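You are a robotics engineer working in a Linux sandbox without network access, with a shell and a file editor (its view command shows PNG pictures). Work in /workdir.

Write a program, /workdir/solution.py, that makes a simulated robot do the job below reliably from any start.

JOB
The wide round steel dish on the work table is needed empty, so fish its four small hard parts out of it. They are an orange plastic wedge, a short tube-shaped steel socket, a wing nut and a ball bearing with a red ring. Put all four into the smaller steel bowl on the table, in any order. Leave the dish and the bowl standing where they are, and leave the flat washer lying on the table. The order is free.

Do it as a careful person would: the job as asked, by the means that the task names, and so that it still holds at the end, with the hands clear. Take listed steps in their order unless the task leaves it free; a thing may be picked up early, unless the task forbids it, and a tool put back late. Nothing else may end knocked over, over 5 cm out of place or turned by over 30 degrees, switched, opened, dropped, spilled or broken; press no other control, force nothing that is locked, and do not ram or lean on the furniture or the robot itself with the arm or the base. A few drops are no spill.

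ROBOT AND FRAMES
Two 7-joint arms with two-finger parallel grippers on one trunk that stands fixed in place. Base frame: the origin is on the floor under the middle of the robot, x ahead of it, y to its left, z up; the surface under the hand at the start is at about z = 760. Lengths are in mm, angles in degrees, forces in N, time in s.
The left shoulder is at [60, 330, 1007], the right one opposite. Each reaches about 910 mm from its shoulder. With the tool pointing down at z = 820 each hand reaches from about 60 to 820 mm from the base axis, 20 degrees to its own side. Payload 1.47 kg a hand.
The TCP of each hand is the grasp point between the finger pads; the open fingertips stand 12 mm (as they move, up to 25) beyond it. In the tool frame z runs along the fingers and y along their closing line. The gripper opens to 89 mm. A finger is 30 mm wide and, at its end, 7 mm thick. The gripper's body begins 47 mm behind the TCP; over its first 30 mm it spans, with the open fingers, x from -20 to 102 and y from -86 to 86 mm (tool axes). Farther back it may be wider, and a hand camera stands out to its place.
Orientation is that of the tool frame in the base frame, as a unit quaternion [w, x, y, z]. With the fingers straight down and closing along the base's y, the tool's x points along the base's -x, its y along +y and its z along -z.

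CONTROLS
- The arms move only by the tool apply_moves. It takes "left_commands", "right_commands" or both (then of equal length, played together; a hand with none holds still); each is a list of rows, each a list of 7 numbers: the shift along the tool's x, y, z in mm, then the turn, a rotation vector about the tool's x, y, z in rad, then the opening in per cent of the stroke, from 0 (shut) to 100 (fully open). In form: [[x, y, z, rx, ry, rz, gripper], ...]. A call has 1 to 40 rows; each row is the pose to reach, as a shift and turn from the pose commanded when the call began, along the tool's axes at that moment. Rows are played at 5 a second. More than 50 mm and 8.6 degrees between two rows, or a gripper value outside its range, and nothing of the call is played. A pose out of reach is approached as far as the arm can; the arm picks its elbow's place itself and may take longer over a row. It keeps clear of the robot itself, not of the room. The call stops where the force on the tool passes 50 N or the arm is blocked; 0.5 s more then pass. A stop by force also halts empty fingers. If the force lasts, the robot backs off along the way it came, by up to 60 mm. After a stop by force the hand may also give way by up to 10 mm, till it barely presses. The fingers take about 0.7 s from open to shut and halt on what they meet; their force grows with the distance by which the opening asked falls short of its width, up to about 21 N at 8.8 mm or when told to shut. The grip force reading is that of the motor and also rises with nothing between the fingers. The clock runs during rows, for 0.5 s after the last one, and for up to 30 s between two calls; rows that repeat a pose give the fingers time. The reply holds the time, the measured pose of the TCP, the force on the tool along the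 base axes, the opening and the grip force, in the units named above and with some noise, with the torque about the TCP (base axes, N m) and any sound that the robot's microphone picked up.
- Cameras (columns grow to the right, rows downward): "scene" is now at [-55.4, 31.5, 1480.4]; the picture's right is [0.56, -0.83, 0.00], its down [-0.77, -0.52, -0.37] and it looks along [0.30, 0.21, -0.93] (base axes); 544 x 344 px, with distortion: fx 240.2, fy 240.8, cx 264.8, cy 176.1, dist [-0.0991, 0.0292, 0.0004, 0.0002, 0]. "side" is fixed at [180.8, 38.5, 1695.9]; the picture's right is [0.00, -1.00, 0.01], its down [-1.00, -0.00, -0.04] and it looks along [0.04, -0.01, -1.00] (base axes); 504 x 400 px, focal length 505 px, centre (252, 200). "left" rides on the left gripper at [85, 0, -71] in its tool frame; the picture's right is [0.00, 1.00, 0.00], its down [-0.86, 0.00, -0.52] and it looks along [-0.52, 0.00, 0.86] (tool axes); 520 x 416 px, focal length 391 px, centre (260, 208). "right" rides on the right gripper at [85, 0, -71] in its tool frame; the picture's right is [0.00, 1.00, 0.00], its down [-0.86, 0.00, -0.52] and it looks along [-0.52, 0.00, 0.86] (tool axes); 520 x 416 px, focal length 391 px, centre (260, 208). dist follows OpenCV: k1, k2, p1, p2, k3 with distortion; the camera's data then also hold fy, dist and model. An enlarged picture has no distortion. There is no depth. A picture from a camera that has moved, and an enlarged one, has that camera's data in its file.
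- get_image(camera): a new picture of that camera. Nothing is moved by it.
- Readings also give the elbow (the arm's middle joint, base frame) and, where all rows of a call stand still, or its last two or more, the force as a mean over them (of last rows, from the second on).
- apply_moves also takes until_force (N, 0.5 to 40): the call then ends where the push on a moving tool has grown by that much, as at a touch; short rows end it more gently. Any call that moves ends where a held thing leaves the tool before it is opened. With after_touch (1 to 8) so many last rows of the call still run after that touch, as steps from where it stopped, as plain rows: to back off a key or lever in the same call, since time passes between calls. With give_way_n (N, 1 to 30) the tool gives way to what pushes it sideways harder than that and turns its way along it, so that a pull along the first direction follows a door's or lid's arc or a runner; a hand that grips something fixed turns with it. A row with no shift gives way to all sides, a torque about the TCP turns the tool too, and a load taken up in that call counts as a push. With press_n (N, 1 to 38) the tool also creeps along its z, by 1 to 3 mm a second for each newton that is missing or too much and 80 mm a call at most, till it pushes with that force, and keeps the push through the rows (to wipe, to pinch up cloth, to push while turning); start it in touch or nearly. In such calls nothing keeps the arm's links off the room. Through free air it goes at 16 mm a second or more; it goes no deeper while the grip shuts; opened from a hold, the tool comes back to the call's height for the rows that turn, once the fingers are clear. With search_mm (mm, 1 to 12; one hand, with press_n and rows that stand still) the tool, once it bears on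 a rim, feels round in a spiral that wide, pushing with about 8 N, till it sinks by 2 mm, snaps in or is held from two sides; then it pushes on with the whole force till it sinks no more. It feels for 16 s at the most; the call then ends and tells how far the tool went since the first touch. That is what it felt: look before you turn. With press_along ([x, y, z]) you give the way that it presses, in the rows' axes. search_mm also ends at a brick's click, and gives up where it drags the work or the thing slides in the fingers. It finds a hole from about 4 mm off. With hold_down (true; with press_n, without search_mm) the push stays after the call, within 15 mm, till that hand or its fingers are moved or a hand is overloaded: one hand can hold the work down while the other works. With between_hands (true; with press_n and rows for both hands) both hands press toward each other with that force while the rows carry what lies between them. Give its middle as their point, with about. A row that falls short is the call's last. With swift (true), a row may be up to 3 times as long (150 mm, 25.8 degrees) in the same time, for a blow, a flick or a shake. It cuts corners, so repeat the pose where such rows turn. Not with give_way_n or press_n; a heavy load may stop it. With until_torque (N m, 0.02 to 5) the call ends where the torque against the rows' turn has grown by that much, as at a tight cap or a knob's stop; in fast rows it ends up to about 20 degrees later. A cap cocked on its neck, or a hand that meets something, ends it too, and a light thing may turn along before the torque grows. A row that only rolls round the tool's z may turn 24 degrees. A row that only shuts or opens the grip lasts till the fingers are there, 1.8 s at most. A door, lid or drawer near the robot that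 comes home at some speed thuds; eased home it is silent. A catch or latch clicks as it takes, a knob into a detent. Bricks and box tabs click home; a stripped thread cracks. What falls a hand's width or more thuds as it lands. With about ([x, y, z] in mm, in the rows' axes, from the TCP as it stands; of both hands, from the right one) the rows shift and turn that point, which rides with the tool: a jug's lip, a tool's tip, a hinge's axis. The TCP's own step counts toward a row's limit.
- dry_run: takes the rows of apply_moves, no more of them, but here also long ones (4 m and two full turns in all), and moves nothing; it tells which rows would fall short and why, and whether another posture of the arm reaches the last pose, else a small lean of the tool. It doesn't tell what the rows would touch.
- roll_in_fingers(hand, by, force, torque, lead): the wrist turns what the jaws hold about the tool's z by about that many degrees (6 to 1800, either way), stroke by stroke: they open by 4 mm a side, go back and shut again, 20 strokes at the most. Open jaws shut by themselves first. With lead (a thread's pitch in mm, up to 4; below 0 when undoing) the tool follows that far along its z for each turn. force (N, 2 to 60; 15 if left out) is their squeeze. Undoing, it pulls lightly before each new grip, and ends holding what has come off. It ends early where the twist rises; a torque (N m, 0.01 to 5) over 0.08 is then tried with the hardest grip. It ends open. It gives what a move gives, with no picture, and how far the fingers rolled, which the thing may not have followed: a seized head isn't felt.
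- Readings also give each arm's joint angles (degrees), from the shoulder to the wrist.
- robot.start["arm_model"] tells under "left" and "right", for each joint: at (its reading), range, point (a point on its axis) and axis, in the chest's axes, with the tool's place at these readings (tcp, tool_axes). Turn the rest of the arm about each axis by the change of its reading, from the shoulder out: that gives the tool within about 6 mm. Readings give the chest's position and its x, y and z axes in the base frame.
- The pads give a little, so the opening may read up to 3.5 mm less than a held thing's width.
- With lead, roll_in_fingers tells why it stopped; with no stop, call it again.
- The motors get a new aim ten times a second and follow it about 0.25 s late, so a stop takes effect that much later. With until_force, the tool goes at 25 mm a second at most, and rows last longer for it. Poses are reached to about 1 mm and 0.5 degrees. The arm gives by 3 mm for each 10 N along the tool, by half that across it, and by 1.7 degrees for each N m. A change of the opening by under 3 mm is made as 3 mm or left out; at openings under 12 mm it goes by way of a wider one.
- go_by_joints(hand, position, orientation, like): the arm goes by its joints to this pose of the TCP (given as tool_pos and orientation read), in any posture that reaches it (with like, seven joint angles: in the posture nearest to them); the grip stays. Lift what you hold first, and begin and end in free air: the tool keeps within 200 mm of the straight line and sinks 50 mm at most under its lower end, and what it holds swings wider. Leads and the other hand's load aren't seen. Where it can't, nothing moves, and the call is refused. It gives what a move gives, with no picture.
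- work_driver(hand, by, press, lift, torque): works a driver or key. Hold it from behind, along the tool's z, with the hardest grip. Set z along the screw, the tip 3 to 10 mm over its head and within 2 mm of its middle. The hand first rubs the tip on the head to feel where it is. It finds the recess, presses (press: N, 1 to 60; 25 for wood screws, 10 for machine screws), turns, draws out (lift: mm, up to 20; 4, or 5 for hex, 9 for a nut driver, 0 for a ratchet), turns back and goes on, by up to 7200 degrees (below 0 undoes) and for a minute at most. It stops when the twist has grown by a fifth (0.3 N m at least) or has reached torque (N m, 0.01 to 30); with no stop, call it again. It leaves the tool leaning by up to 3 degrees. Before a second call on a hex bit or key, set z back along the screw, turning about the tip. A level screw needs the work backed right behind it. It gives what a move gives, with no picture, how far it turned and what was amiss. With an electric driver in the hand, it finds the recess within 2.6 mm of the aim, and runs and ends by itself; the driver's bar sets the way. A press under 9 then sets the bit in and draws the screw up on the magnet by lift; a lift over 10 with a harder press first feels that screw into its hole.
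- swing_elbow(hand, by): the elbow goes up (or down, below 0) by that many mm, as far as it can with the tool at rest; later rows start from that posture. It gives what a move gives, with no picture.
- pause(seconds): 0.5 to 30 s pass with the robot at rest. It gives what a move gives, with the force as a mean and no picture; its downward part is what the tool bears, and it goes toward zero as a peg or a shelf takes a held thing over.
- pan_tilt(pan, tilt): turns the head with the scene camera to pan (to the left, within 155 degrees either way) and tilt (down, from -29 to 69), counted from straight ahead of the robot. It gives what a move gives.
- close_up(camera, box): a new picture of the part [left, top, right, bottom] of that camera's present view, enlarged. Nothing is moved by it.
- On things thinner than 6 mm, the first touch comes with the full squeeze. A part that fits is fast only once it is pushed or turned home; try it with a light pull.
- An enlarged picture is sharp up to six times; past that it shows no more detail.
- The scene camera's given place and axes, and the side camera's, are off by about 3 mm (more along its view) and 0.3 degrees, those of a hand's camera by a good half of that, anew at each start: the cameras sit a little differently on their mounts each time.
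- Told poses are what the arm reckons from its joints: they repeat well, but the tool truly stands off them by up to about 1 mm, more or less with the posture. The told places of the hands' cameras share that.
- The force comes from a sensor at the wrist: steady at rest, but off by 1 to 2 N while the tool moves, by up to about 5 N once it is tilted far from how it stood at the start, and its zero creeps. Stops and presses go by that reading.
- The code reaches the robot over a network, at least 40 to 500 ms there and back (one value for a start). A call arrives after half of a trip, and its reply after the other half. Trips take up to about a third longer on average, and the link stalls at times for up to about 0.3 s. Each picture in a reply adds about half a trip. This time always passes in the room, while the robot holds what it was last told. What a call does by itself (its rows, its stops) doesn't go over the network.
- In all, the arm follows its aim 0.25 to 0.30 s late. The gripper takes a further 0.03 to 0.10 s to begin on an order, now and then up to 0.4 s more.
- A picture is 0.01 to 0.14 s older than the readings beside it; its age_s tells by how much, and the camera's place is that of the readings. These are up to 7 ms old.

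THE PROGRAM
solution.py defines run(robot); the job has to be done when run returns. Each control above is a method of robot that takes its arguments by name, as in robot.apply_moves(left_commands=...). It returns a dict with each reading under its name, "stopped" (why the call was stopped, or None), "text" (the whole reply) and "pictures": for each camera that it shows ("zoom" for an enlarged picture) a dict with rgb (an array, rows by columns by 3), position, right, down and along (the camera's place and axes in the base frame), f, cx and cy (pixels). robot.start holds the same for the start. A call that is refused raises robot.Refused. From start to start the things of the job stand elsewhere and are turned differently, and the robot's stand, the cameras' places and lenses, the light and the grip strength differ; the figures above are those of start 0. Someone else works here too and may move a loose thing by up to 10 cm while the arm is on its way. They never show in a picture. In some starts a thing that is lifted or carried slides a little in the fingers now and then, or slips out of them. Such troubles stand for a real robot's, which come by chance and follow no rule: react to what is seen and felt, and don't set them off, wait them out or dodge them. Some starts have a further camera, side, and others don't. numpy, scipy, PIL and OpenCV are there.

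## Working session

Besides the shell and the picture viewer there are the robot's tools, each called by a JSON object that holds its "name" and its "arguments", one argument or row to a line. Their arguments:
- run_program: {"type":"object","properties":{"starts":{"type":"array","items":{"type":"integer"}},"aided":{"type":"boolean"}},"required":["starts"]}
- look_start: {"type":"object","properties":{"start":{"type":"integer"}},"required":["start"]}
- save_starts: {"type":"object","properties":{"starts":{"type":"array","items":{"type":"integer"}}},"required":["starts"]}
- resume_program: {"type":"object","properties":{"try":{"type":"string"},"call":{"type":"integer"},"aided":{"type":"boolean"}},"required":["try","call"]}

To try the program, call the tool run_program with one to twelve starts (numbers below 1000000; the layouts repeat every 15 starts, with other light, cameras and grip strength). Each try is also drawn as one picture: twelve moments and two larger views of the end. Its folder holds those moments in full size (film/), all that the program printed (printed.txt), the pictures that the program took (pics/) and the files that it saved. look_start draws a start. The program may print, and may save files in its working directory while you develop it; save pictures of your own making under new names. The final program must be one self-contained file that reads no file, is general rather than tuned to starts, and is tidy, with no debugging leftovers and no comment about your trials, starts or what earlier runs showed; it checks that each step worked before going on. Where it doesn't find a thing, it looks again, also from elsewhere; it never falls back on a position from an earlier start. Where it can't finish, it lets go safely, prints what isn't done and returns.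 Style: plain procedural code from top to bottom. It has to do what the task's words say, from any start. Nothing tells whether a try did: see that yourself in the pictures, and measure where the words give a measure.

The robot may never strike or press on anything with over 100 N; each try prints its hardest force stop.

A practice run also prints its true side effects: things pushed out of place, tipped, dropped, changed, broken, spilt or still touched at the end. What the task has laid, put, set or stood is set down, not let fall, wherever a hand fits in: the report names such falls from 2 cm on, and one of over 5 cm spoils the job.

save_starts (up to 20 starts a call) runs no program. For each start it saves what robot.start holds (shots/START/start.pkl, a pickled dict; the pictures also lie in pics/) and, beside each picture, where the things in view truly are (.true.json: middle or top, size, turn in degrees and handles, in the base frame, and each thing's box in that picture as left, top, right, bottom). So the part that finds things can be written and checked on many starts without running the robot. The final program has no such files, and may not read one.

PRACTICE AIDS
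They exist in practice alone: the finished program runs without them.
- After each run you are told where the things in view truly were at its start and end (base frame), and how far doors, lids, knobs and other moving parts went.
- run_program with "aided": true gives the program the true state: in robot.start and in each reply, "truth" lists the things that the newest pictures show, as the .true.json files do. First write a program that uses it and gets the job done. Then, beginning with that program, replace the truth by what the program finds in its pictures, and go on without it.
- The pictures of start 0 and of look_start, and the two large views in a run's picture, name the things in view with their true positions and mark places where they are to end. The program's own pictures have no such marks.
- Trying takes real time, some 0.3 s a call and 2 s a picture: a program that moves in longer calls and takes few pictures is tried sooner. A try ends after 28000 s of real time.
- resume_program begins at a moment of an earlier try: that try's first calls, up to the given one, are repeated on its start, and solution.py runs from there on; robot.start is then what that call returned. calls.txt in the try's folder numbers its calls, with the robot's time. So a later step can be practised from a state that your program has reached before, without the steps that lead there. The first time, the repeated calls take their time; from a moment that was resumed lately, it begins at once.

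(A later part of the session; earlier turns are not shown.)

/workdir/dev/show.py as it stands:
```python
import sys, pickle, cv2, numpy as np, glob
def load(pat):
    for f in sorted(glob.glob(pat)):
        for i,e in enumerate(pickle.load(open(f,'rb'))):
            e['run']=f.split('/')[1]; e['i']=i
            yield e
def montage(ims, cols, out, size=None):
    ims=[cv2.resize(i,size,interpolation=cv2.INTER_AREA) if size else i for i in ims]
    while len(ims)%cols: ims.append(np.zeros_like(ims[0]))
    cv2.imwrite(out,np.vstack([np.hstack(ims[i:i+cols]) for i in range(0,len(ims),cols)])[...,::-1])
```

View /workdir/view/g.png

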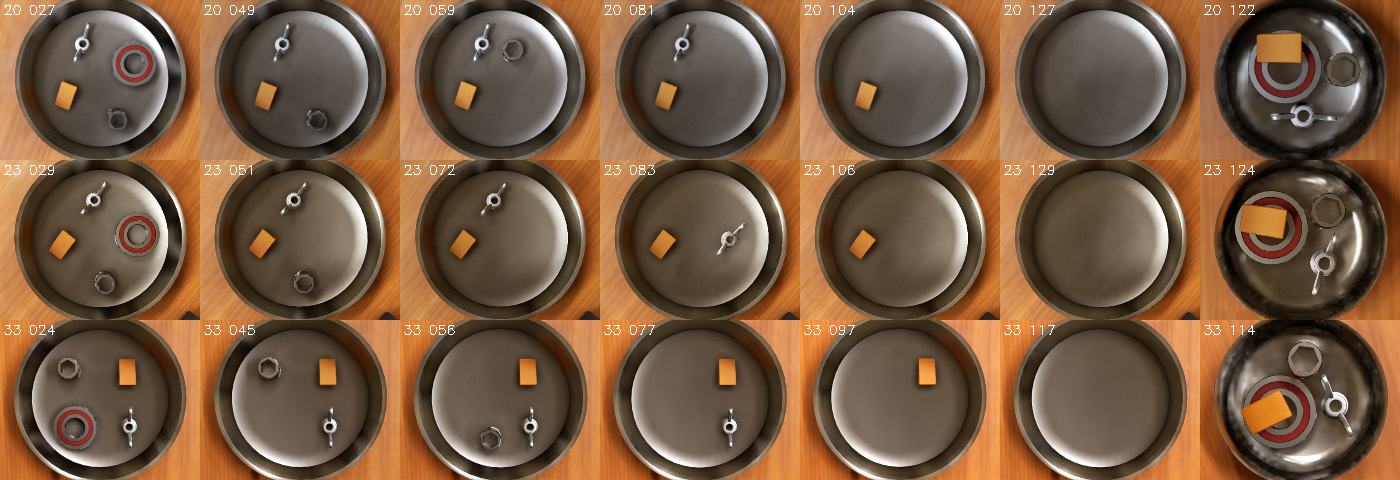

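{"name": "run_program", "arguments": {
  "starts": [1041,2317,3558,4804,5120,6466,7712,8943,10279,11525,12756,13997]
}}

```text
start 1041: the program ran to its end; ended at 239 s after 99 calls; force stops 0; side effects: none; picture: runs/023_start1041/film.png
truly, at the start (base frame, mm): printed wedge middle [394.0, -267.0, 775.0], turned -90.0 degrees; magnetic parts bowl middle [369.0, 59.0, 777.0], turned -89.0 degrees; socket middle [448.0, -268.0, 785.0], turned -90.0 degrees; wing nut middle [392.0, -214.0, 781.0], turned -90.0 degrees; ball bearing middle [444.0, -214.0, 777.0], turned -90.0 degrees; mode switch middle [570.0, -376.0, 823.0], slid to 0.0 (shut 0.0, open 16.0); washer middle [380.0, -460.0, 761.0], turned -90.0 degrees; cycle key middle [568.0, -336.0, 820.0], slid to -0.0 (shut 0.0, open 3.0); driver power switch middle [612.0, -376.0, 823.0], slid to 0.0 (shut 0.0, open 16.0); steel base plate middle [573.0, -522.0, 766.0], turned -90.0 degrees; close key middle [568.0, -303.0, 820.0], slid to -0.0 (shut 0.0, open 3.0); claw driver middle [590.0, -330.0, 788.0], turned -90.0 degrees; open key middle [568.0, -270.0, 820.0], slid to -0.0 (shut 0.0, open 3.0); sorting dish middle [420.0, -240.0, 781.0], turned -90.0 degrees; kitchen scale tare button middle [564.0, 215.0, 779.0], slid to -0.0 (shut 0.0, open 2.0); plain carton middle [783.0, -648.0, 1020.0], turned -62.0 degrees
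truly, at the end (base frame, mm): printed wedge middle [353.0, 59.0, 787.0], turned -150.0 degrees; magnetic parts bowl middle [370.0, 58.0, 777.0], turned -88.0 degrees; socket middle [393.0, 63.0, 785.0], turned 150.0 degrees; wing nut middle [372.0, 36.0, 781.0], turned -177.0 degrees; ball bearing middle [360.0, 62.0, 777.0], turned 20.0 degrees; sorting dish middle [420.0, -240.0, 781.0], turned -90.0 degrees; open key middle [568.0, -270.0, 820.0], slid to -0.0 (shut 0.0, open 3.0); close key middle [568.0, -303.0, 820.0], slid to -0.0 (shut 0.0, open 3.0); cycle key middle [568.0, -336.0, 820.0], slid to -0.0 (shut 0.0, open 3.0); mode switch middle [570.0, -376.0, 823.0], slid to 0.0 (shut 0.0, open 16.0); claw driver middle [590.0, -330.0, 788.0], turned -90.0 degrees; driver power switch middle [612.0, -376.0, 823.0], slid to 0.0 (shut 0.0, open 16.0); washer middle [380.0, -460.0, 761.0], turned -90.0 degrees; wooden test cylinder middle [730.0, -255.0, 815.0], turned -90.0 degrees; steel base plate middle [573.0, -522.0, 766.0], turned -90.0 degrees; driver mains cord middle [816.0, -273.0, 917.0]
truly, parts that move: mode switch slides from 0 (shut) to 16 (open) mm: 0 at the start, 0 to 0 on the way, 0 at the end; cycle key slides from 0 (shut) to 3 (open) mm: -0 at the start, -0 to -0 on the way, -0 at the end; driver power switch slides from 0 (shut) to 16 (open) mm: 0 at the start, 0 to 0 on the way, 0 at the end; close key slides from 0 (shut) to 3 (open) mm: -0 at the start, -0 to -0 on the way, -0 at the end; open key slides from 0 (shut) to 3 (open) mm: -0 at the start, -0 to -0 on the way, -0 at the end; kitchen scale tare button slides from 0 (shut) to 2 (open) mm: -0 at the start, -0 to -0 on the way, -0 at the end
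All four parts are in the bowl.

start 2317: the program ran to its end; ended at 174 s after 93 calls; force stops 0; side effects: none; picture: runs/023_start2317/film.png
truly, at the start (base frame, mm): printed wedge middle [394.0, -282.0, 775.0], turned -90.0 degrees; magnetic parts bowl middle [322.0, -41.0, 777.0], turned -129.0 degrees; socket middle [448.0, -283.0, 785.0], turned -90.0 degrees; wing nut middle [392.0, -229.0, 781.0], turned -90.0 degrees; ball bearing middle [444.0, -229.0, 777.0], turned -90.0 degrees; sorting dish middle [420.0, -255.0, 781.0], turned -90.0 degrees; washer middle [380.0, -475.0, 761.0], turned -90.0 degrees; open key middle [568.0, -270.0, 820.0], slid to -0.0 (shut 0.0, open 3.0); mode switch middle [570.0, -376.0, 823.0], slid to 0.0 (shut 0.0, open 16.0); close key middle [568.0, -303.0, 820.0], slid to -0.0 (shut 0.0, open 3.0); cycle key middle [568.0, -336.0, 820.0], slid to -0.0 (shut 0.0, open 3.0); steel base plate middle [573.0, -522.0, 766.0], turned -90.0 degrees; driver power switch middle [612.0, -376.0, 823.0], slid to 0.0 (shut 0.0, open 16.0); claw driver middle [590.0, -330.0, 788.0], turned -90.0 degrees; motor plug middle [661.0, 90.0, 768.0], turned -90.0 degrees; plain carton middle [782.0, -648.0, 1020.0], turned -62.0 degrees
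truly, at the end (base frame, mm): printed wedge middle [303.0, -29.0, 787.0], turned -180.0 degrees; magnetic parts bowl middle [323.0, -40.0, 777.0], turned -128.0 degrees; socket middle [328.0, -63.0, 785.0], turned -119.0 degrees; wing nut middle [346.0, -36.0, 781.0], turned -130.0 degrees; ball bearing middle [311.0, -34.0, 777.0], turned 16.0 degrees; sorting dish middle [420.0, -255.0, 781.0], turned -90.0 degrees; close key middle [568.0, -303.0, 820.0], slid to -0.0 (shut 0.0, open 3.0); open key middle [568.0, -270.0, 820.0], slid to -0.0 (shut 0.0, open 3.0); cycle key middle [568.0, -336.0, 820.0], slid to -0.0 (shut 0.0, open 3.0); mode switch middle [570.0, -376.0, 823.0], slid to 0.0 (shut 0.0, open 16.0); claw driver middle [590.0, -330.0, 788.0], turned -90.0 degrees; driver power switch middle [612.0, -376.0, 823.0], slid to 0.0 (shut 0.0, open 16.0); washer middle [380.0, -475.0, 761.0], turned -90.0 degrees; steel base plate middle [573.0, -522.0, 766.0], turned -90.0 degrees; wooden test cylinder middle [730.0, -255.0, 815.0], turned -90.0 degrees; driver mains cord middle [815.0, -273.0, 917.0]
truly, parts that move: open key slides from 0 (shut) to 3 (open) mm: -0 at the start, -0 to -0 on the way, -0 at the end; mode switch slides from 0 (shut) to 16 (open) mm: 0 at the start, 0 to 0 on the way, 0 at the end; close key slides from 0 (shut) to 3 (open) mm: -0 at the start, -0 to -0 on the way, -0 at the end; cycle key slides from 0 (shut) to 3 (open) mm: -0 at the start, -0 to -0 on the way, -0 at the end; driver power switch slides from 0 (shut) to 16 (open) mm: 0 at the start, 0 to 0 on the way, 0 at the end; kitchen scale tare button slides from 0 (shut) to 2 (open) mm: -0 at the start, -0 to -0 on the way, -0 at the end
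All four parts are in the bowl.

start 3558: the program ran to its end; ended at 189 s after 88 calls; force stops 0; side effects: none; picture: runs/023_start3558/film.png
truly, at the start (base frame, mm): printed wedge middle [394.0, -99.0, 775.0], turned -90.0 degrees; magnetic parts bowl middle [407.0, 141.0, 777.0], turned 7.0 degrees; socket middle [448.0, -100.0, 785.0], turned -90.0 degrees; wing nut middle [392.0, -46.0, 781.0], turned -90.0 degrees; ball bearing middle [444.0, -46.0, 777.0], turned -90.0 degrees; open key middle [568.0, -320.0, 820.0], slid to -0.0 (shut 0.0, open 3.0); close key middle [568.0, -353.0, 820.0], slid to -0.0 (shut 0.0, open 3.0); cycle key middle [568.0, -386.0, 820.0], slid to -0.0 (shut 0.0, open 3.0); mode switch middle [570.0, -426.0, 823.0], slid to 0.0 (shut 0.0, open 16.0); claw driver middle [590.0, -380.0, 788.0], turned -90.0 degrees; washer middle [380.0, -292.0, 761.0], turned -90.0 degrees; driver power switch middle [612.0, -426.0, 823.0], slid to 0.0 (shut 0.0, open 16.0); kitchen scale tare button middle [564.0, 165.0, 779.0], slid to -0.0 (shut 0.0, open 2.0); wooden test cylinder middle [730.0, -305.0, 815.0], turned -90.0 degrees; sorting dish middle [420.0, -72.0, 781.0], turned -90.0 degrees; driver mains cord middle [815.0, -323.0, 917.0]
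truly, at the end (base frame, mm): printed wedge middle [425.0, 149.0, 787.0], turned 10.0 degrees; magnetic parts bowl middle [405.0, 140.0, 777.0], turned 8.0 degrees; socket middle [384.0, 150.0, 785.0], turned -70.0 degrees; wing nut middle [392.0, 123.0, 781.0], turned -30.0 degrees; ball bearing middle [421.0, 148.0, 777.0], turned -118.0 degrees; sorting dish middle [420.0, -72.0, 781.0], turned -90.0 degrees; kitchen scale tare button middle [564.0, 165.0, 779.0], slid to -0.0 (shut 0.0, open 2.0); motor plug middle [661.0, 40.0, 768.0], turned -90.0 degrees; washer middle [380.0, -292.0, 761.0], turned -90.0 degrees; open key middle [568.0, -320.0, 820.0], slid to -0.0 (shut 0.0, open 3.0); mode switch middle [570.0, -426.0, 823.0], slid to 0.0 (shut 0.0, open 16.0); cycle key middle [568.0, -386.0, 820.0], slid to -0.0 (shut 0.0, open 3.0); kitchen scale middle [650.0, 220.0, 769.0], turned -90.0 degrees; motor lead middle [742.0, -106.0, 763.0]; close key middle [568.0, -353.0, 820.0], slid to -0.0 (shut 0.0, open 3.0); driver power switch middle [612.0, -426.0, 823.0], slid to 0.0 (shut 0.0, open 16.0)
truly, parts that move: open key slides from 0 (shut) to 3 (open) mm: -0 at the start, -0 to -0 on the way, -0 at the end; close key slides from 0 (shut) to 3 (open) mm: -0 at the start, -0 to -0 on the way, -0 at the end; cycle key slides from 0 (shut) to 3 (open) mm: -0 at the start, -0 to -0 on the way, -0 at the end; mode switch slides from 0 (shut) to 16 (open) mm: 0 at the start, 0 to 0 on the way, 0 at the end; driver power switch slides from 0 (shut) to 16 (open) mm: 0 at the start, 0 to 0 on the way, 0 at the end; kitchen scale tare button slides from 0 (shut) to 2 (open) mm: -0 at the start, -0 to -0 on the way, -0 at the end
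All four parts are in the bowl.

start 4804: the program ran to its end; ended at 223 s after 101 calls; force stops 0; side effects: none; picture: runs/023_start4804/film.png
truly, at the start (base frame, mm): printed wedge middle [382.0, -107.0, 775.0], turned -90.0 degrees; magnetic parts bowl middle [407.0, 96.0, 777.0], turned -89.0 degrees; socket middle [436.0, -108.0, 785.0], turned -90.0 degrees; wing nut middle [380.0, -54.0, 781.0], turned -90.0 degrees; ball bearing middle [432.0, -54.0, 777.0], turned -90.0 degrees; open key middle [518.0, -270.0, 820.0], slid to -0.0 (shut 0.0, open 3.0); close key middle [518.0, -303.0, 820.0], slid to -0.0 (shut 0.0, open 3.0); cycle key middle [518.0, -336.0, 820.0], slid to -0.0 (shut 0.0, open 3.0); mode switch middle [520.0, -376.0, 823.0], slid to 0.0 (shut 0.0, open 16.0); washer middle [368.0, -300.0, 761.0], turned -90.0 degrees; driver power switch middle [562.0, -376.0, 823.0], slid to 0.0 (shut 0.0, open 16.0); claw driver middle [540.0, -330.0, 788.0], turned -90.0 degrees; kitchen scale tare button middle [514.0, 215.0, 779.0], slid to -0.0 (shut 0.0, open 2.0); sorting dish middle [408.0, -80.0, 781.0], turned -90.0 degrees; wooden test cylinder middle [680.0, -255.0, 815.0], turned -90.0 degrees; motor plug middle [611.0, 90.0, 768.0], turned -90.0 degrees
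truly, at the end (base frame, mm): printed wedge middle [426.0, 106.0, 787.0], turned 10.0 degrees; magnetic parts bowl middle [407.0, 95.0, 777.0], turned -89.0 degrees; socket middle [386.0, 107.0, 785.0], turned 30.0 degrees; wing nut middle [393.0, 81.0, 781.0], turned -41.0 degrees; ball bearing middle [423.0, 103.0, 777.0], turned -120.0 degrees; sorting dish middle [408.0, -80.0, 781.0], turned -90.0 degrees; open key middle [518.0, -270.0, 820.0], slid to -0.0 (shut 0.0, open 3.0); close key middle [518.0, -303.0, 820.0], slid to -0.0 (shut 0.0, open 3.0); washer middle [368.0, -300.0, 761.0], turned -90.0 degrees; motor lead middle [692.0, -56.0, 763.0]; cycle key middle [518.0, -336.0, 820.0], slid to -0.0 (shut 0.0, open 3.0); claw driver middle [540.0, -330.0, 788.0], turned -90.0 degrees; wooden test cylinder middle [680.0, -255.0, 815.0], turned -90.0 degrees; steel base plate middle [523.0, -522.0, 766.0], turned -90.0 degrees; kitchen scale middle [600.0, 270.0, 769.0], turned -90.0 degrees; wire brush middle [700.0, 138.0, 780.0], turned 0.0 degrees
truly, parts that move: open key slides from 0 (shut) to 3 (open) mm: -0 at the start, -0 to -0 on the way, -0 at the end; close key slides from 0 (shut) to 3 (open) mm: -0 at the start, -0 to -0 on the way, -0 at the end; cycle key slides from 0 (shut) to 3 (open) mm: -0 at the start, -0 to -0 on the way, -0 at the end; mode switch slides from 0 (shut) to 16 (open) mm: 0 at the start, 0 to 0 on the way, 0 at the end; driver power switch slides from 0 (shut) to 16 (open) mm: 0 at the start, 0 to 0 on the way, 0 at the end; kitchen scale tare button slides from 0 (shut) to 2 (open) mm: -0 at the start, -0 to -0 on the way, -0 at the end
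All four parts are in the bowl.

start 5120: the program ran to its end; ended at 224 s after 101 calls; force stops 0; side effects: none; picture: runs/023_start5120/film.png
truly, at the start (base frame, mm): printed wedge middle [394.0, -242.0, 775.0], turned -90.0 degrees; magnetic parts bowl middle [382.0, 197.0, 777.0], turned 4.0 degrees; socket middle [448.0, -243.0, 785.0], turned -90.0 degrees; wing nut middle [392.0, -189.0, 781.0], turned -90.0 degrees; ball bearing middle [444.0, -189.0, 777.0], turned -90.0 degrees; kitchen scale tare button middle [564.0, 165.0, 779.0], slid to -0.0 (shut 0.0, open 2.0); motor plug middle [661.0, 40.0, 768.0], turned -90.0 degrees; sorting dish middle [420.0, -215.0, 781.0], turned -90.0 degrees; open key middle [568.0, -320.0, 820.0], slid to -0.0 (shut 0.0, open 3.0); close key middle [568.0, -353.0, 820.0], slid to -0.0 (shut 0.0, open 3.0); cycle key middle [568.0, -386.0, 820.0], slid to -0.0 (shut 0.0, open 3.0); washer middle [380.0, -435.0, 761.0], turned -90.0 degrees; mode switch middle [570.0, -426.0, 823.0], slid to 0.0 (shut 0.0, open 16.0); kitchen scale middle [650.0, 220.0, 769.0], turned -90.0 degrees; motor lead middle [742.0, -106.0, 763.0]; wire brush middle [750.0, 88.0, 780.0], turned 0.0 degrees
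truly, at the end (base frame, mm): printed wedge middle [365.0, 201.0, 787.0], turned -20.0 degrees; magnetic parts bowl middle [385.0, 195.0, 777.0], turned 3.0 degrees; socket middle [393.0, 174.0, 785.0], turned -130.0 degrees; wing nut middle [409.0, 202.0, 781.0], turned -121.0 degrees; ball bearing middle [372.0, 201.0, 777.0], turned 20.0 degrees; sorting dish middle [420.0, -215.0, 781.0], turned -90.0 degrees; open key middle [568.0, -320.0, 820.0], slid to -0.0 (shut 0.0, open 3.0); claw driver middle [590.0, -380.0, 788.0], turned -90.0 degrees; washer middle [380.0, -435.0, 761.0], turned -90.0 degrees; wooden test cylinder middle [730.0, -305.0, 815.0], turned -90.0 degrees; steel base plate middle [573.0, -572.0, 766.0], turned -90.0 degrees; motor lead middle [742.0, -106.0, 763.0]; driver mains cord middle [815.0, -323.0, 917.0]; motor plug middle [661.0, 40.0, 768.0], turned -90.0 degrees
truly, parts that move: kitchen scale tare button slides from 0 (shut) to 2 (open) mm: -0 at the start, -0 to -0 on the way, -0 at the end; open key slides from 0 (shut) to 3 (open) mm: -0 at the start, -0 to -0 on the way, -0 at the end; close key slides from 0 (shut) to 3 (open) mm: -0 at the start, -0 to -0 on the way, -0 at the end; cycle key slides from 0 (shut) to 3 (open) mm: -0 at the start, -0 to -0 on the way, -0 at the end; mode switch slides from 0 (shut) to 16 (open) mm: 0 at the start, 0 to 0 on the way, 0 at the end; driver power switch slides from 0 (shut) to 16 (open) mm: 0 at the start, 0 to 0 on the way, 0 at the end
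All four parts are in the bowl.

start 6466: the program ran to its end; ended at 223 s after 97 calls; force stops 0; side effects: none; picture: runs/023_start6466/film.png
truly, at the start (base frame, mm): printed wedge middle [344.0, -198.0, 775.0], turned -90.0 degrees; magnetic parts bowl middle [336.0, 229.0, 777.0], turned 35.0 degrees; socket middle [398.0, -199.0, 785.0], turned -90.0 degrees; wing nut middle [342.0, -145.0, 781.0], turned -90.0 degrees; ball bearing middle [394.0, -145.0, 777.0], turned -90.0 degrees; cycle key middle [518.0, -336.0, 820.0], slid to -0.0 (shut 0.0, open 3.0); mode switch middle [520.0, -376.0, 823.0], slid to 0.0 (shut 0.0, open 16.0); close key middle [518.0, -303.0, 820.0], slid to -0.0 (shut 0.0, open 3.0); open key middle [518.0, -270.0, 820.0], slid to -0.0 (shut 0.0, open 3.0); kitchen scale tare button middle [514.0, 215.0, 779.0], slid to -0.0 (shut 0.0, open 2.0); driver power switch middle [562.0, -376.0, 823.0], slid to 0.0 (shut 0.0, open 16.0); claw driver middle [540.0, -330.0, 788.0], turned -90.0 degrees; motor plug middle [611.0, 90.0, 768.0], turned -90.0 degrees; washer middle [330.0, -391.0, 761.0], turned -90.0 degrees; kitchen scale middle [600.0, 270.0, 769.0], turned -90.0 degrees; sorting dish middle [370.0, -171.0, 781.0], turned -90.0 degrees
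truly, at the end (base frame, mm): printed wedge middle [361.0, 236.0, 787.0], turned -7.0 degrees; magnetic parts bowl middle [336.0, 230.0, 777.0], turned 38.0 degrees; socket middle [326.0, 209.0, 785.0], turned -158.0 degrees; wing nut middle [320.0, 238.0, 781.0], turned -87.0 degrees; ball bearing middle [349.0, 234.0, 777.0], turned -118.0 degrees; sorting dish middle [370.0, -171.0, 781.0], turned -90.0 degrees; open key middle [518.0, -270.0, 820.0], slid to -0.0 (shut 0.0, open 3.0); close key middle [518.0, -303.0, 820.0], slid to -0.0 (shut 0.0, open 3.0); cycle key middle [518.0, -336.0, 820.0], slid to -0.0 (shut 0.0, open 3.0); claw driver middle [540.0, -330.0, 788.0], turned -90.0 degrees; mode switch middle [520.0, -376.0, 823.0], slid to 0.0 (shut 0.0, open 16.0); washer middle [330.0, -391.0, 761.0], turned -90.0 degrees; driver power switch middle [562.0, -376.0, 823.0], slid to 0.0 (shut 0.0, open 16.0); wooden test cylinder middle [680.0, -255.0, 815.0], turned -90.0 degrees; motor plug middle [611.0, 90.0, 768.0], turned -90.0 degrees; motor lead middle [692.0, -56.0, 763.0]
truly, parts that move: cycle key slides from 0 (shut) to 3 (open) mm: -0 at the start, -0 to -0 on the way, -0 at the end; mode switch slides from 0 (shut) to 16 (open) mm: 0 at the start, 0 to 0 on the way, 0 at the end; close key slides from 0 (shut) to 3 (open) mm: -0 at the start, -0 to -0 on the way, -0 at the end; open key slides from 0 (shut) to 3 (open) mm: -0 at the start, -0 to -0 on the way, -0 at the end; kitchen scale tare button slides from 0 (shut) to 2 (open) mm: -0 at the start, -0 to -0 on the way, -0 at the end; driver power switch slides from 0 (shut) to 16 (open) mm: 0 at the start, 0 to 0 on the way, 0 at the end
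All four parts are in the bowl.

start 7712: the program ran to its end; ended at 195 s after 105 calls; force stops 0; side effects: none; picture: runs/023_start7712/film.png
truly, at the start (base frame, mm): printed wedge middle [344.0, -281.0, 775.0], turned -90.0 degrees; magnetic parts bowl middle [310.0, 129.0, 777.0], turned -139.0 degrees; socket middle [398.0, -282.0, 785.0], turned -90.0 degrees; wing nut middle [342.0, -228.0, 781.0], turned -90.0 degrees; ball bearing middle [394.0, -228.0, 777.0], turned -90.0 degrees; motor plug middle [611.0, 90.0, 768.0], turned -90.0 degrees; mode switch middle [520.0, -376.0, 823.0], slid to 0.0 (shut 0.0, open 16.0); open key middle [518.0, -270.0, 820.0], slid to -0.0 (shut 0.0, open 3.0); washer middle [330.0, -474.0, 761.0], turned -90.0 degrees; kitchen scale tare button middle [514.0, 215.0, 779.0], slid to -0.0 (shut 0.0, open 2.0); driver power switch middle [562.0, -376.0, 823.0], slid to 0.0 (shut 0.0, open 16.0); cycle key middle [518.0, -336.0, 820.0], slid to -0.0 (shut 0.0, open 3.0); steel base plate middle [523.0, -522.0, 766.0], turned -90.0 degrees; motor lead middle [692.0, -56.0, 763.0]; close key middle [518.0, -303.0, 820.0], slid to -0.0 (shut 0.0, open 3.0); sorting dish middle [370.0, -254.0, 781.0], turned -90.0 degrees
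truly, at the end (base frame, mm): printed wedge middle [296.0, 141.0, 787.0], turned -150.0 degrees; magnetic parts bowl middle [311.0, 129.0, 777.0], turned -139.0 degrees; socket middle [324.0, 115.0, 779.0], turned 139.0 degrees; wing nut middle [326.0, 149.0, 781.0], turned -50.0 degrees; ball bearing middle [300.0, 134.0, 777.0], turned 14.0 degrees; close key middle [518.0, -303.0, 820.0], slid to -0.0 (shut 0.0, open 3.0); open key middle [518.0, -270.0, 820.0], slid to -0.0 (shut 0.0, open 3.0); cycle key middle [518.0, -336.0, 820.0], slid to -0.0 (shut 0.0, open 3.0); sorting dish middle [370.0, -254.0, 781.0], turned -90.0 degrees; mode switch middle [520.0, -376.0, 823.0], slid to 0.0 (shut 0.0, open 16.0); claw driver middle [540.0, -330.0, 788.0], turned -90.0 degrees; driver power switch middle [562.0, -376.0, 823.0], slid to 0.0 (shut 0.0, open 16.0); washer middle [330.0, -474.0, 761.0], turned -90.0 degrees; wooden test cylinder middle [680.0, -255.0, 815.0], turned -90.0 degrees; steel base plate middle [523.0, -522.0, 766.0], turned -90.0 degrees; driver mains cord middle [766.0, -273.0, 917.0]
truly, parts that move: mode switch slides from 0 (shut) to 16 (open) mm: 0 at the start, 0 to 0 on the way, 0 at the end; open key slides from 0 (shut) to 3 (open) mm: -0 at the start, -0 to -0 on the way, -0 at the end; kitchen scale tare button slides from 0 (shut) to 2 (open) mm: -0 at the start, -0 to -0 on the way, -0 at the end; driver power switch slides from 0 (shut) to 16 (open) mm: 0 at the start, 0 to 0 on the way, 0 at the end; cycle key slides from 0 (shut) to 3 (open) mm: -0 at the start, -0 to -0 on the way, -0 at the end; close key slides from 0 (shut) to 3 (open) mm: -0 at the start, -0 to -0 on the way, -0 at the end
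All four parts are in the bowl.

start 8943: the program ran to its end; ended at 166 s after 87 calls; force stops 0; side effects: none; picture: runs/023_start8943/film.png
truly, at the start (base frame, mm): printed wedge middle [394.0, -99.0, 775.0], turned -90.0 degrees; magnetic parts bowl middle [407.0, 141.0, 777.0], turned 7.0 degrees; socket middle [448.0, -100.0, 785.0], turned -90.0 degrees; wing nut middle [392.0, -46.0, 781.0], turned -90.0 degrees; ball bearing middle [444.0, -46.0, 777.0], turned -90.0 degrees; washer middle [380.0, -292.0, 761.0], turned -90.0 degrees; open key middle [568.0, -320.0, 820.0], slid to -0.0 (shut 0.0, open 3.0); close key middle [568.0, -353.0, 820.0], slid to -0.0 (shut 0.0, open 3.0); kitchen scale tare button middle [564.0, 165.0, 779.0], slid to -0.0 (shut 0.0, open 2.0); cycle key middle [568.0, -386.0, 820.0], slid to -0.0 (shut 0.0, open 3.0); sorting dish middle [420.0, -72.0, 781.0], turned -90.0 degrees; mode switch middle [570.0, -426.0, 823.0], slid to 0.0 (shut 0.0, open 16.0); claw driver middle [590.0, -380.0, 788.0], turned -90.0 degrees; kitchen scale middle [650.0, 220.0, 769.0], turned -90.0 degrees; motor plug middle [661.0, 40.0, 768.0], turned -90.0 degrees; wooden test cylinder middle [730.0, -305.0, 815.0], turned -90.0 degrees
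truly, at the end (base frame, mm): printed wedge middle [425.0, 151.0, 787.0], turned 10.0 degrees; magnetic parts bowl middle [407.0, 140.0, 777.0], turned 6.0 degrees; socket middle [386.0, 144.0, 785.0], turned -52.0 degrees; wing nut middle [398.0, 122.0, 781.0], turned -31.0 degrees; ball bearing middle [421.0, 150.0, 777.0], turned -121.0 degrees; sorting dish middle [420.0, -72.0, 781.0], turned -90.0 degrees; kitchen scale tare button middle [564.0, 165.0, 779.0], slid to -0.0 (shut 0.0, open 2.0); motor plug middle [661.0, 40.0, 768.0], turned -90.0 degrees; washer middle [380.0, -292.0, 761.0], turned -90.0 degrees; open key middle [568.0, -320.0, 820.0], slid to -0.0 (shut 0.0, open 3.0); mode switch middle [570.0, -426.0, 823.0], slid to 0.0 (shut 0.0, open 16.0); kitchen scale middle [650.0, 220.0, 769.0], turned -90.0 degrees; cycle key middle [568.0, -386.0, 820.0], slid to -0.0 (shut 0.0, open 3.0); motor lead middle [742.0, -106.0, 763.0]; close key middle [568.0, -353.0, 820.0], slid to -0.0 (shut 0.0, open 3.0); driver power switch middle [612.0, -426.0, 823.0], slid to 0.0 (shut 0.0, open 16.0)
truly, parts that move: open key slides from 0 (shut) to 3 (open) mm: -0 at the start, -0 to -0 on the way, -0 at the end; close key slides from 0 (shut) to 3 (open) mm: -0 at the start, -0 to -0 on the way, -0 at the end; kitchen scale tare button slides from 0 (shut) to 2 (open) mm: -0 at the start, -0 to -0 on the way, -0 at the end; cycle key slides from 0 (shut) to 3 (open) mm: -0 at the start, -0 to -0 on the way, -0 at the end; mode switch slides from 0 (shut) to 16 (open) mm: 0 at the start, 0 to 0 on the way, 0 at the end; driver power switch slides from 0 (shut) to 16 (open) mm: 0 at the start, 0 to 0 on the way, 0 at the end
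All four parts are in the bowl.

start 10279: the program ran to its end; ended at 181 s after 93 calls; force stops 0; side effects: none; picture: runs/023_start10279/film.png
truly, at the start (base frame, mm): printed wedge middle [382.0, -107.0, 775.0], turned -90.0 degrees; magnetic parts bowl middle [407.0, 96.0, 777.0], turned -89.0 degrees; socket middle [436.0, -108.0, 785.0], turned -90.0 degrees; wing nut middle [380.0, -54.0, 781.0], turned -90.0 degrees; ball bearing middle [432.0, -54.0, 777.0], turned -90.0 degrees; sorting dish middle [408.0, -80.0, 781.0], turned -90.0 degrees; open key middle [518.0, -270.0, 820.0], slid to -0.0 (shut 0.0, open 3.0); kitchen scale tare button middle [514.0, 215.0, 779.0], slid to -0.0 (shut 0.0, open 2.0); close key middle [518.0, -303.0, 820.0], slid to -0.0 (shut 0.0, open 3.0); cycle key middle [518.0, -336.0, 820.0], slid to -0.0 (shut 0.0, open 3.0); washer middle [368.0, -300.0, 761.0], turned -90.0 degrees; motor plug middle [611.0, 90.0, 768.0], turned -90.0 degrees; mode switch middle [520.0, -376.0, 823.0], slid to 0.0 (shut 0.0, open 16.0); claw driver middle [540.0, -330.0, 788.0], turned -90.0 degrees; driver power switch middle [562.0, -376.0, 823.0], slid to 0.0 (shut 0.0, open 16.0); kitchen scale middle [600.0, 270.0, 769.0], turned -90.0 degrees
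truly, at the end (base frame, mm): printed wedge middle [426.0, 102.0, 787.0], turned -10.0 degrees; magnetic parts bowl middle [406.0, 95.0, 777.0], turned -90.0 degrees; socket middle [401.0, 73.0, 785.0], turned -143.0 degrees; wing nut middle [384.0, 99.0, 781.0], turned -50.0 degrees; ball bearing middle [419.0, 100.0, 777.0], turned -121.0 degrees; sorting dish middle [408.0, -80.0, 781.0], turned -90.0 degrees; open key middle [518.0, -270.0, 820.0], slid to -0.0 (shut 0.0, open 3.0); motor plug middle [611.0, 90.0, 768.0], turned -90.0 degrees; kitchen scale tare button middle [514.0, 215.0, 779.0], slid to -0.0 (shut 0.0, open 2.0); close key middle [518.0, -303.0, 820.0], slid to -0.0 (shut 0.0, open 3.0); washer middle [368.0, -300.0, 761.0], turned -90.0 degrees; motor lead middle [692.0, -56.0, 763.0]; cycle key middle [518.0, -336.0, 820.0], slid to -0.0 (shut 0.0, open 3.0); mode switch middle [520.0, -376.0, 823.0], slid to 0.0 (shut 0.0, open 16.0); claw driver middle [540.0, -330.0, 788.0], turned -90.0 degrees; wooden test cylinder middle [680.0, -255.0, 815.0], turned -90.0 degrees
truly, parts that move: open key slides from 0 (shut) to 3 (open) mm: -0 at the start, -0 to -0 on the way, -0 at the end; kitchen scale tare button slides from 0 (shut) to 2 (open) mm: -0 at the start, -0 to -0 on the way, -0 at the end; close key slides from 0 (shut) to 3 (open) mm: -0 at the start, -0 to -0 on the way, -0 at the end; cycle key slides from 0 (shut) to 3 (open) mm: -0 at the start, -0 to -0 on the way, -0 at the end; mode switch slides from 0 (shut) to 16 (open) mm: 0 at the start, 0 to 0 on the way, 0 at the end; driver power switch slides from 0 (shut) to 16 (open) mm: 0 at the start, 0 to 0 on the way, 0 at the end
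All four parts are in the bowl.

start 11525: the program ran to its end; ended at 287 s after 148 calls; force stops 0; side effects: none; picture: runs/023_start11525/film.png
truly, at the start (base frame, mm): printed wedge middle [394.0, -242.0, 775.0], turned -90.0 degrees; magnetic parts bowl middle [382.0, 197.0, 777.0], turned 4.0 degrees; socket middle [448.0, -243.0, 785.0], turned -90.0 degrees; wing nut middle [392.0, -189.0, 781.0], turned -90.0 degrees; ball bearing middle [444.0, -189.0, 777.0], turned -90.0 degrees; close key middle [568.0, -353.0, 820.0], slid to -0.0 (shut 0.0, open 3.0); cycle key middle [568.0, -386.0, 820.0], slid to -0.0 (shut 0.0, open 3.0); open key middle [568.0, -320.0, 820.0], slid to -0.0 (shut 0.0, open 3.0); mode switch middle [570.0, -426.0, 823.0], slid to 0.0 (shut 0.0, open 16.0); washer middle [380.0, -435.0, 761.0], turned -90.0 degrees; sorting dish middle [420.0, -215.0, 781.0], turned -90.0 degrees; driver power switch middle [612.0, -426.0, 823.0], slid to 0.0 (shut 0.0, open 16.0); claw driver middle [590.0, -380.0, 788.0], turned -90.0 degrees; kitchen scale tare button middle [564.0, 165.0, 779.0], slid to -0.0 (shut 0.0, open 2.0); steel base plate middle [573.0, -572.0, 766.0], turned -90.0 degrees; wooden test cylinder middle [730.0, -305.0, 815.0], turned -90.0 degrees
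truly, at the end (base frame, mm): printed wedge middle [407.0, 198.0, 787.0], turned -19.0 degrees; magnetic parts bowl middle [382.0, 197.0, 777.0], turned 5.0 degrees; socket middle [366.0, 183.0, 785.0], turned 160.0 degrees; wing nut middle [371.0, 214.0, 781.0], turned -89.0 degrees; ball bearing middle [400.0, 194.0, 777.0], turned 58.0 degrees; sorting dish middle [420.0, -215.0, 781.0], turned -90.0 degrees; open key middle [568.0, -320.0, 820.0], slid to -0.0 (shut 0.0, open 3.0); close key middle [568.0, -353.0, 820.0], slid to -0.0 (shut 0.0, open 3.0); cycle key middle [568.0, -386.0, 820.0], slid to -0.0 (shut 0.0, open 3.0); mode switch middle [570.0, -426.0, 823.0], slid to 0.0 (shut 0.0, open 16.0); claw driver middle [590.0, -380.0, 788.0], turned -90.0 degrees; washer middle [380.0, -435.0, 761.0], turned -90.0 degrees; wooden test cylinder middle [730.0, -305.0, 815.0], turned -90.0 degrees; steel base plate middle [573.0, -572.0, 766.0], turned -90.0 degrees; driver mains cord middle [815.0, -323.0, 917.0]; motor lead middle [742.0, -106.0, 763.0]
truly, parts that move: close key slides from 0 (shut) to 3 (open) mm: -0 at the start, -0 to -0 on the way, -0 at the end; cycle key slides from 0 (shut) to 3 (open) mm: -0 at the start, -0 to -0 on the way, -0 at the end; open key slides from 0 (shut) to 3 (open) mm: -0 at the start, -0 to -0 on the way, -0 at the end; mode switch slides from 0 (shut) to 16 (open) mm: 0 at the start, 0 to 0 on the way, 0 at the end; driver power switch slides from 0 (shut) to 16 (open) mm: 0 at the start, 0 to 0 on the way, 0 at the end; kitchen scale tare button slides from 0 (shut) to 2 (open) mm: -0 at the start, -0 to -0 on the way, -0 at the end
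All four parts are in the bowl.

start 12756: the program ran to its end; ended at 201 s after 93 calls; force stops 0; side effects: none; picture: runs/023_start12756/film.png
truly, at the start (base frame, mm): printed wedge middle [394.0, -267.0, 775.0], turned -90.0 degrees; magnetic parts bowl middle [369.0, 59.0, 777.0], turned -89.0 degrees; socket middle [448.0, -268.0, 785.0], turned -90.0 degrees; wing nut middle [392.0, -214.0, 781.0], turned -90.0 degrees; ball bearing middle [444.0, -214.0, 777.0], turned -90.0 degrees; washer middle [380.0, -460.0, 761.0], turned -90.0 degrees; mode switch middle [570.0, -376.0, 823.0], slid to 0.0 (shut 0.0, open 16.0); cycle key middle [568.0, -336.0, 820.0], slid to -0.0 (shut 0.0, open 3.0); open key middle [568.0, -270.0, 820.0], slid to -0.0 (shut 0.0, open 3.0); sorting dish middle [420.0, -240.0, 781.0], turned -90.0 degrees; motor plug middle [661.0, 90.0, 768.0], turned -90.0 degrees; driver power switch middle [612.0, -376.0, 823.0], slid to 0.0 (shut 0.0, open 16.0); close key middle [568.0, -303.0, 820.0], slid to -0.0 (shut 0.0, open 3.0); kitchen scale tare button middle [564.0, 215.0, 779.0], slid to -0.0 (shut 0.0, open 2.0); steel base plate middle [573.0, -522.0, 766.0], turned -90.0 degrees; claw driver middle [590.0, -330.0, 788.0], turned -90.0 degrees
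truly, at the end (base frame, mm): printed wedge middle [355.0, 82.0, 787.0], turned 178.0 degrees; magnetic parts bowl middle [369.0, 64.0, 777.0], turned -88.0 degrees; socket middle [389.0, 77.0, 785.0], turned 150.0 degrees; wing nut middle [381.0, 52.0, 781.0], turned -133.0 degrees; ball bearing middle [357.0, 70.0, 777.0], turned 21.0 degrees; sorting dish middle [420.0, -240.0, 781.0], turned -90.0 degrees; open key middle [568.0, -270.0, 820.0], slid to -0.0 (shut 0.0, open 3.0); close key middle [568.0, -303.0, 820.0], slid to -0.0 (shut 0.0, open 3.0); cycle key middle [568.0, -336.0, 820.0], slid to -0.0 (shut 0.0, open 3.0); mode switch middle [570.0, -376.0, 823.0], slid to 0.0 (shut 0.0, open 16.0); claw driver middle [590.0, -330.0, 788.0], turned -90.0 degrees; driver power switch middle [612.0, -376.0, 823.0], slid to 0.0 (shut 0.0, open 16.0); washer middle [380.0, -460.0, 761.0], turned -90.0 degrees; wooden test cylinder middle [730.0, -255.0, 815.0], turned -90.0 degrees; steel base plate middle [573.0, -522.0, 766.0], turned -90.0 degrees; driver mains cord middle [816.0, -273.0, 917.0]
truly, parts that move: mode switch slides from 0 (shut) to 16 (open) mm: 0 at the start, 0 to 0 on the way, 0 at the end; cycle key slides from 0 (shut) to 3 (open) mm: -0 at the start, -0 to -0 on the way, -0 at the end; open key slides from 0 (shut) to 3 (open) mm: -0 at the start, -0 to -0 on the way, -0 at the end; driver power switch slides from 0 (shut) to 16 (open) mm: 0 at the start, 0 to 0 on the way, 0 at the end; close key slides from 0 (shut) to 3 (open) mm: -0 at the start, -0 to -0 on the way, -0 at the end; kitchen scale tare button slides from 0 (shut) to 2 (open) mm: -0 at the start, -0 to -0 on the way, -0 at the end
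All four parts are in the bowl.

start 13997: the program ran to its end; ended at 212 s after 90 calls; force stops 0; side effects: none; picture: runs/023_start13997/film.png
truly, at the start (base frame, mm): printed wedge middle [344.0, -281.0, 775.0], turned -90.0 degrees; magnetic parts bowl middle [310.0, 129.0, 777.0], turned -139.0 degrees; socket middle [398.0, -282.0, 785.0], turned -90.0 degrees; wing nut middle [342.0, -228.0, 781.0], turned -90.0 degrees; ball bearing middle [394.0, -228.0, 777.0], turned -90.0 degrees; motor plug middle [611.0, 90.0, 768.0], turned -90.0 degrees; mode switch middle [520.0, -376.0, 823.0], slid to 0.0 (shut 0.0, open 16.0); washer middle [330.0, -474.0, 761.0], turned -90.0 degrees; kitchen scale tare button middle [514.0, 215.0, 779.0], slid to -0.0 (shut 0.0, open 2.0); driver power switch middle [562.0, -376.0, 823.0], slid to 0.0 (shut 0.0, open 16.0); cycle key middle [518.0, -336.0, 820.0], slid to -0.0 (shut 0.0, open 3.0); steel base plate middle [523.0, -522.0, 766.0], turned -90.0 degrees; motor lead middle [692.0, -56.0, 763.0]; close key middle [518.0, -303.0, 820.0], slid to -0.0 (shut 0.0, open 3.0); open key middle [518.0, -270.0, 820.0], slid to -0.0 (shut 0.0, open 3.0); wire brush middle [700.0, 138.0, 780.0], turned 0.0 degrees
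truly, at the end (base frame, mm): printed wedge middle [291.0, 129.0, 787.0], turned -140.0 degrees; magnetic parts bowl middle [311.0, 128.0, 777.0], turned -141.0 degrees; socket middle [314.0, 102.0, 785.0], turned -149.0 degrees; wing nut middle [336.0, 126.0, 781.0], turned -146.0 degrees; ball bearing middle [300.0, 133.0, 777.0], turned 17.0 degrees; close key middle [518.0, -303.0, 820.0], slid to -0.0 (shut 0.0, open 3.0); open key middle [518.0, -270.0, 820.0], slid to -0.0 (shut 0.0, open 3.0); cycle key middle [518.0, -336.0, 820.0], slid to -0.0 (shut 0.0, open 3.0); sorting dish middle [370.0, -254.0, 781.0], turned -90.0 degrees; mode switch middle [520.0, -376.0, 823.0], slid to 0.0 (shut 0.0, open 16.0); claw driver middle [540.0, -330.0, 788.0], turned -90.0 degrees; washer middle [330.0, -474.0, 761.0], turned -90.0 degrees; wooden test cylinder middle [680.0, -255.0, 815.0], turned -90.0 degrees; steel base plate middle [523.0, -522.0, 766.0], turned -90.0 degrees; driver mains cord middle [766.0, -273.0, 917.0]; motor lead middle [692.0, -56.0, 763.0]
truly, parts that move: mode switch slides from 0 (shut) to 16 (open) mm: 0 at the start, 0 to 0 on the way, 0 at the end; kitchen scale tare button slides from 0 (shut) to 2 (open) mm: -0 at the start, -0 to -0 on the way, -0 at the end; driver power switch slides from 0 (shut) to 16 (open) mm: 0 at the start, 0 to 0 on the way, 0 at the end; cycle key slides from 0 (shut) to 3 (open) mm: -0 at the start, -0 to -0 on the way, -0 at the end; close key slides from 0 (shut) to 3 (open) mm: -0 at the start, -0 to -0 on the way, -0 at the end; open key slides from 0 (shut) to 3 (open) mm: -0 at the start, -0 to -0 on the way, -0 at the end
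All four parts are in the bowl.
```

```bash
cd /workdir && for r in runs/023_start*; do echo $r zooms $(ls $r/pics | grep -c 'zoom.png'); done; python - <<'E'
import sys,glob,cv2,numpy as np
sys.path.insert(0,'dev')
from show import montage
from PIL import Image
ims=[]
for r in sorted(glob.glob('runs/023_start*')):
    fs=sorted(glob.glob(r+'/pics/*zoom*.png'))
    if len(fs)<=10: continue
    row=[]
    for f in (fs[1::2]+[fs[-2]] if len(fs)<=14 else fs):
        im=cv2.resize(np.array(Image.open(f).convert('RGB')),(175,140)); cv2.putText(im,r.split('start')[1]+' '+f.split('/')[-1][:3],(3,14),0,0.45,(255,255,255),1); row.append(im)
    while len(row)%8: row.append(np.zeros_like(im))
    ims+=row
montage(ims,8,'view/g.png')
E
for r in 023_start4804 023_start7712 023_start11525; do echo $r; awk '{printf "%s:%s(%.1f) ", $1, substr($4,1,2), $2-p; p=$2}' runs/$r/calls.txt | cut -c1-1100; echo; done
```

```text
runs/023_start10279 zooms 10
runs/023_start1041 zooms 12
runs/023_start11525 zooms 22
runs/023_start12756 zooms 10
runs/023_start13997 zooms 10
runs/023_start2317 zooms 10
runs/023_start3558 zooms 10
runs/023_start4804 zooms 12
runs/023_start5120 zooms 12
runs/023_start6466 zooms 12
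runs/023_start7712 zooms 12
runs/023_start8943 zooms 10
023_start4804
1:go(2.7) 2:go(3.1) 3:pa(1.8) 4:ge(0.5) 5:go(2.9) 6:ap(2.4) 7:ge(0.4) 8:ap(1.4) 9:ge(0.5) 10:ap(3.0) 11:ge(0.4) 12:ap(5.6) 13:ge(0.5) 14:ap(4.3) 15:sw(1.4) 16:ge(0.5) 17:cl(0.7) 18:ap(4.5) 19:sw(1.5) 20:ge(0.4) 21:cl(0.8) 22:ap(9.0) 23:sw(1.3) 24:ge(0.6) 25:ap(3.4) 26:ap(1.9) 27:ap(1.8) 28:ap(2.8) 29:ge(0.4) 30:ap(4.6) 31:ap(1.4) 32:ap(2.1) 33:ap(2.8) 34:sw(1.3) 35:ge(0.5) 36:cl(0.7) 37:ap(4.9) 38:ge(0.5) 39:cl(0.8) 40:ap(10.0) 41:ge(0.5) 42:ap(2.9) 43:sw(1.5) 44:ge(0.5) 45:cl(0.7) 46:ap(4.4) 47:ge(0.4) 48:cl(0.7) 49:ap(8.7) 50:ge(0.5) 51:ap(2.6) 52:ap(1.3) 53:ap(1.8) 54:ap(4.8) 55:ge(0.4) 56:ap(4.5) 57:ap(1.4) 58:ap(1.9) 59:ap(3.0) 60:sw(1.4) 61:ge(0.5) 62:cl(0.7) 63:ap(5.5) 64:ge(0.7) 65:cl(0.6) 66:ap(7.0) 67:ge(0.5) 68:ap(3.5) 69:ap(1.3) 70:ap(2.0) 71:ap(2.6) 72:ge(0.4) 73:ap(4.0) 74:ap(1.5) 75:ap(2.0) 76:ap(2.8) 77:sw(1.6) 78:ge(0.4) 79:cl(0.7) 80:ap(5.2) 81:sw(1.3) 82:ge(0.5) 83:cl(0.8) 84:ap(6.0) 85:sw(1.6) 86:ge(0.5) 87:ap(3.6) 88:ap(1.8) 89:ap(1.7) 90:ap(3.9) 91:ge(0.5) 92:ap(4.1) 93:ap(1.4) 94:ap(2.6) 95:ap(4.1) 96:sw(1.7) 97:ge(0.5) 98:cl(0.7) 99:ap(6.3) 100:ge(0.4) 101:cl(

023_start7712
1:go(2.8) 2:go(5.8) 3:pa(1.3) 4:ge(0.1) 5:go(2.5) 6:ap(2.1) 7:sw(0.9) 8:ge(0.1) 9:ap(2.0) 10:ge(0.0) 11:ap(2.5) 12:sw(1.0) 13:ge(0.1) 14:ap(5.0) 15:sw(1.4) 16:ge(0.1) 17:ap(3.3) 18:ge(0.1) 19:cl(0.2) 20:ap(5.1) 21:sw(1.0) 22:ge(0.1) 23:cl(0.2) 24:ap(9.4) 25:ge(0.1) 26:ap(2.9) 27:ap(1.6) 28:ap(1.4) 29:ap(4.2) 30:ge(0.1) 31:ap(4.2) 32:ap(1.0) 33:ap(1.6) 34:ap(2.7) 35:ge(0.1) 36:cl(0.2) 37:ap(5.0) 38:sw(0.9) 39:ge(0.1) 40:cl(0.2) 41:ap(8.3) 42:sw(0.9) 43:ge(0.1) 44:ap(2.1) 45:ap(1.0) 46:ap(1.5) 47:ap(1.0) 48:ap(2.6) 49:ge(0.1) 50:cl(0.2) 51:ap(4.9) 52:sw(0.9) 53:ge(0.1) 54:cl(0.2) 55:ap(7.7) 56:ge(0.1) 57:ap(2.9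) 58:ap(1.0) 59:ap(1.5) 60:ap(4.0) 61:ge(0.0) 62:ap(3.4) 63:ap(1.0) 64:ap(1.4) 65:ap(2.1) 66:ge(0.1) 67:cl(0.2) 68:ap(5.3) 69:sw(0.9) 70:ge(0.1) 71:cl(0.2) 72:ap(7.1) 73:ge(0.1) 74:ap(3.0) 75:ap(1.0) 76:ap(1.4) 77:ap(4.0) 78:ge(0.1) 79:ap(3.3) 80:ap(1.0) 81:ap(1.4) 82:ap(2.0) 83:ge(0.1) 84:cl(0.2) 85:ap(6.3) 86:sw(0.9) 87:ge(0.1) 88:cl(0.2) 89:ap(6.2) 90:ge(0.1) 91:ap(2.9) 92:ap(1.0) 93:ap(1.4) 94:ap(5.0) 95:ge(0.1) 96:ap(3.4) 97:ap(1.1) 98:ap(1.4) 99:ap(2.4) 100:sw(0.9) 101:ge(0

023_start11525
1:go(2.2) 2:go(6.0) 3:pa(1.2) 4:ge(0.1) 5:go(2.4) 6:ap(1.7) 7:ge(0.0) 8:ap(1.3) 9:ge(0.1) 10:ap(2.5) 11:ge(0.1) 12:ap(5.0) 13:sw(1.4) 14:ge(0.1) 15:ap(3.3) 16:ge(0.1) 17:cl(0.1) 18:ap(5.2) 19:sw(0.9) 20:ge(0.1) 21:cl(0.1) 22:ap(9.2) 23:ge(0.1) 24:ap(2.8) 25:ap(1.8) 26:ap(1.5) 27:ap(1.9) 28:ap(1.1) 29:ap(2.1) 30:ge(0.1) 31:cl(0.1) 32:ap(5.5) 33:ge(0.0) 34:cl(0.2) 35:ap(8.5) 36:ge(0.1) 37:cl(0.1) 38:ap(7.5) 39:ge(0.1) 40:cl(0.1) 41:ap(4.6) 42:ge(0.1) 43:ap(3.5) 44:ap(1.5) 45:ap(1.5) 46:ap(2.6) 47:ap(1.0) 48:ap(2.4) 49:ge(0.1) 50:cl(0.1) 51:ap(5.1) 52:ge(0.0) 53:cl(0.2) 54:ap(8.4) 55:ge(0.1) 56:cl(0.1) 57:ap(7.2) 58:ge(0.1) 59:cl(0.1) 60:ap(5.2) 61:ge(0.1) 62:ap(3.5) 63:ap(1.0) 64:ap(1.5) 65:ap(1.0) 66:ap(2.6) 67:ge(0.1) 68:cl(0.1) 69:ap(4.9) 70:ge(0.1) 71:cl(0.2) 72:ap(9.1) 73:ge(0.1) 74:cl(0.1) 75:ap(7.9) 76:ge(0.1) 77:cl(0.1) 78:ap(5.3) 79:ge(0.0) 80:ap(3.5) 81:ap(1.6) 82:ap(1.4) 83:ap(2.3) 84:ge(0.0) 85:ap(3.7) 86:ap(1.1) 87:ap(1.6) 88:ap(2.6) 89:ge(0.1) 90:cl(0.2) 91:ap(5.4) 92:ge(0.1) 93:cl(0.1) 94:ap(9.3) 95:ge(0.1) 96:ap(2.1) 97:ap(1.2) 98:ap(1.4) 99:ap(4.4) 100:ge(0.1) 101:ap(3
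```

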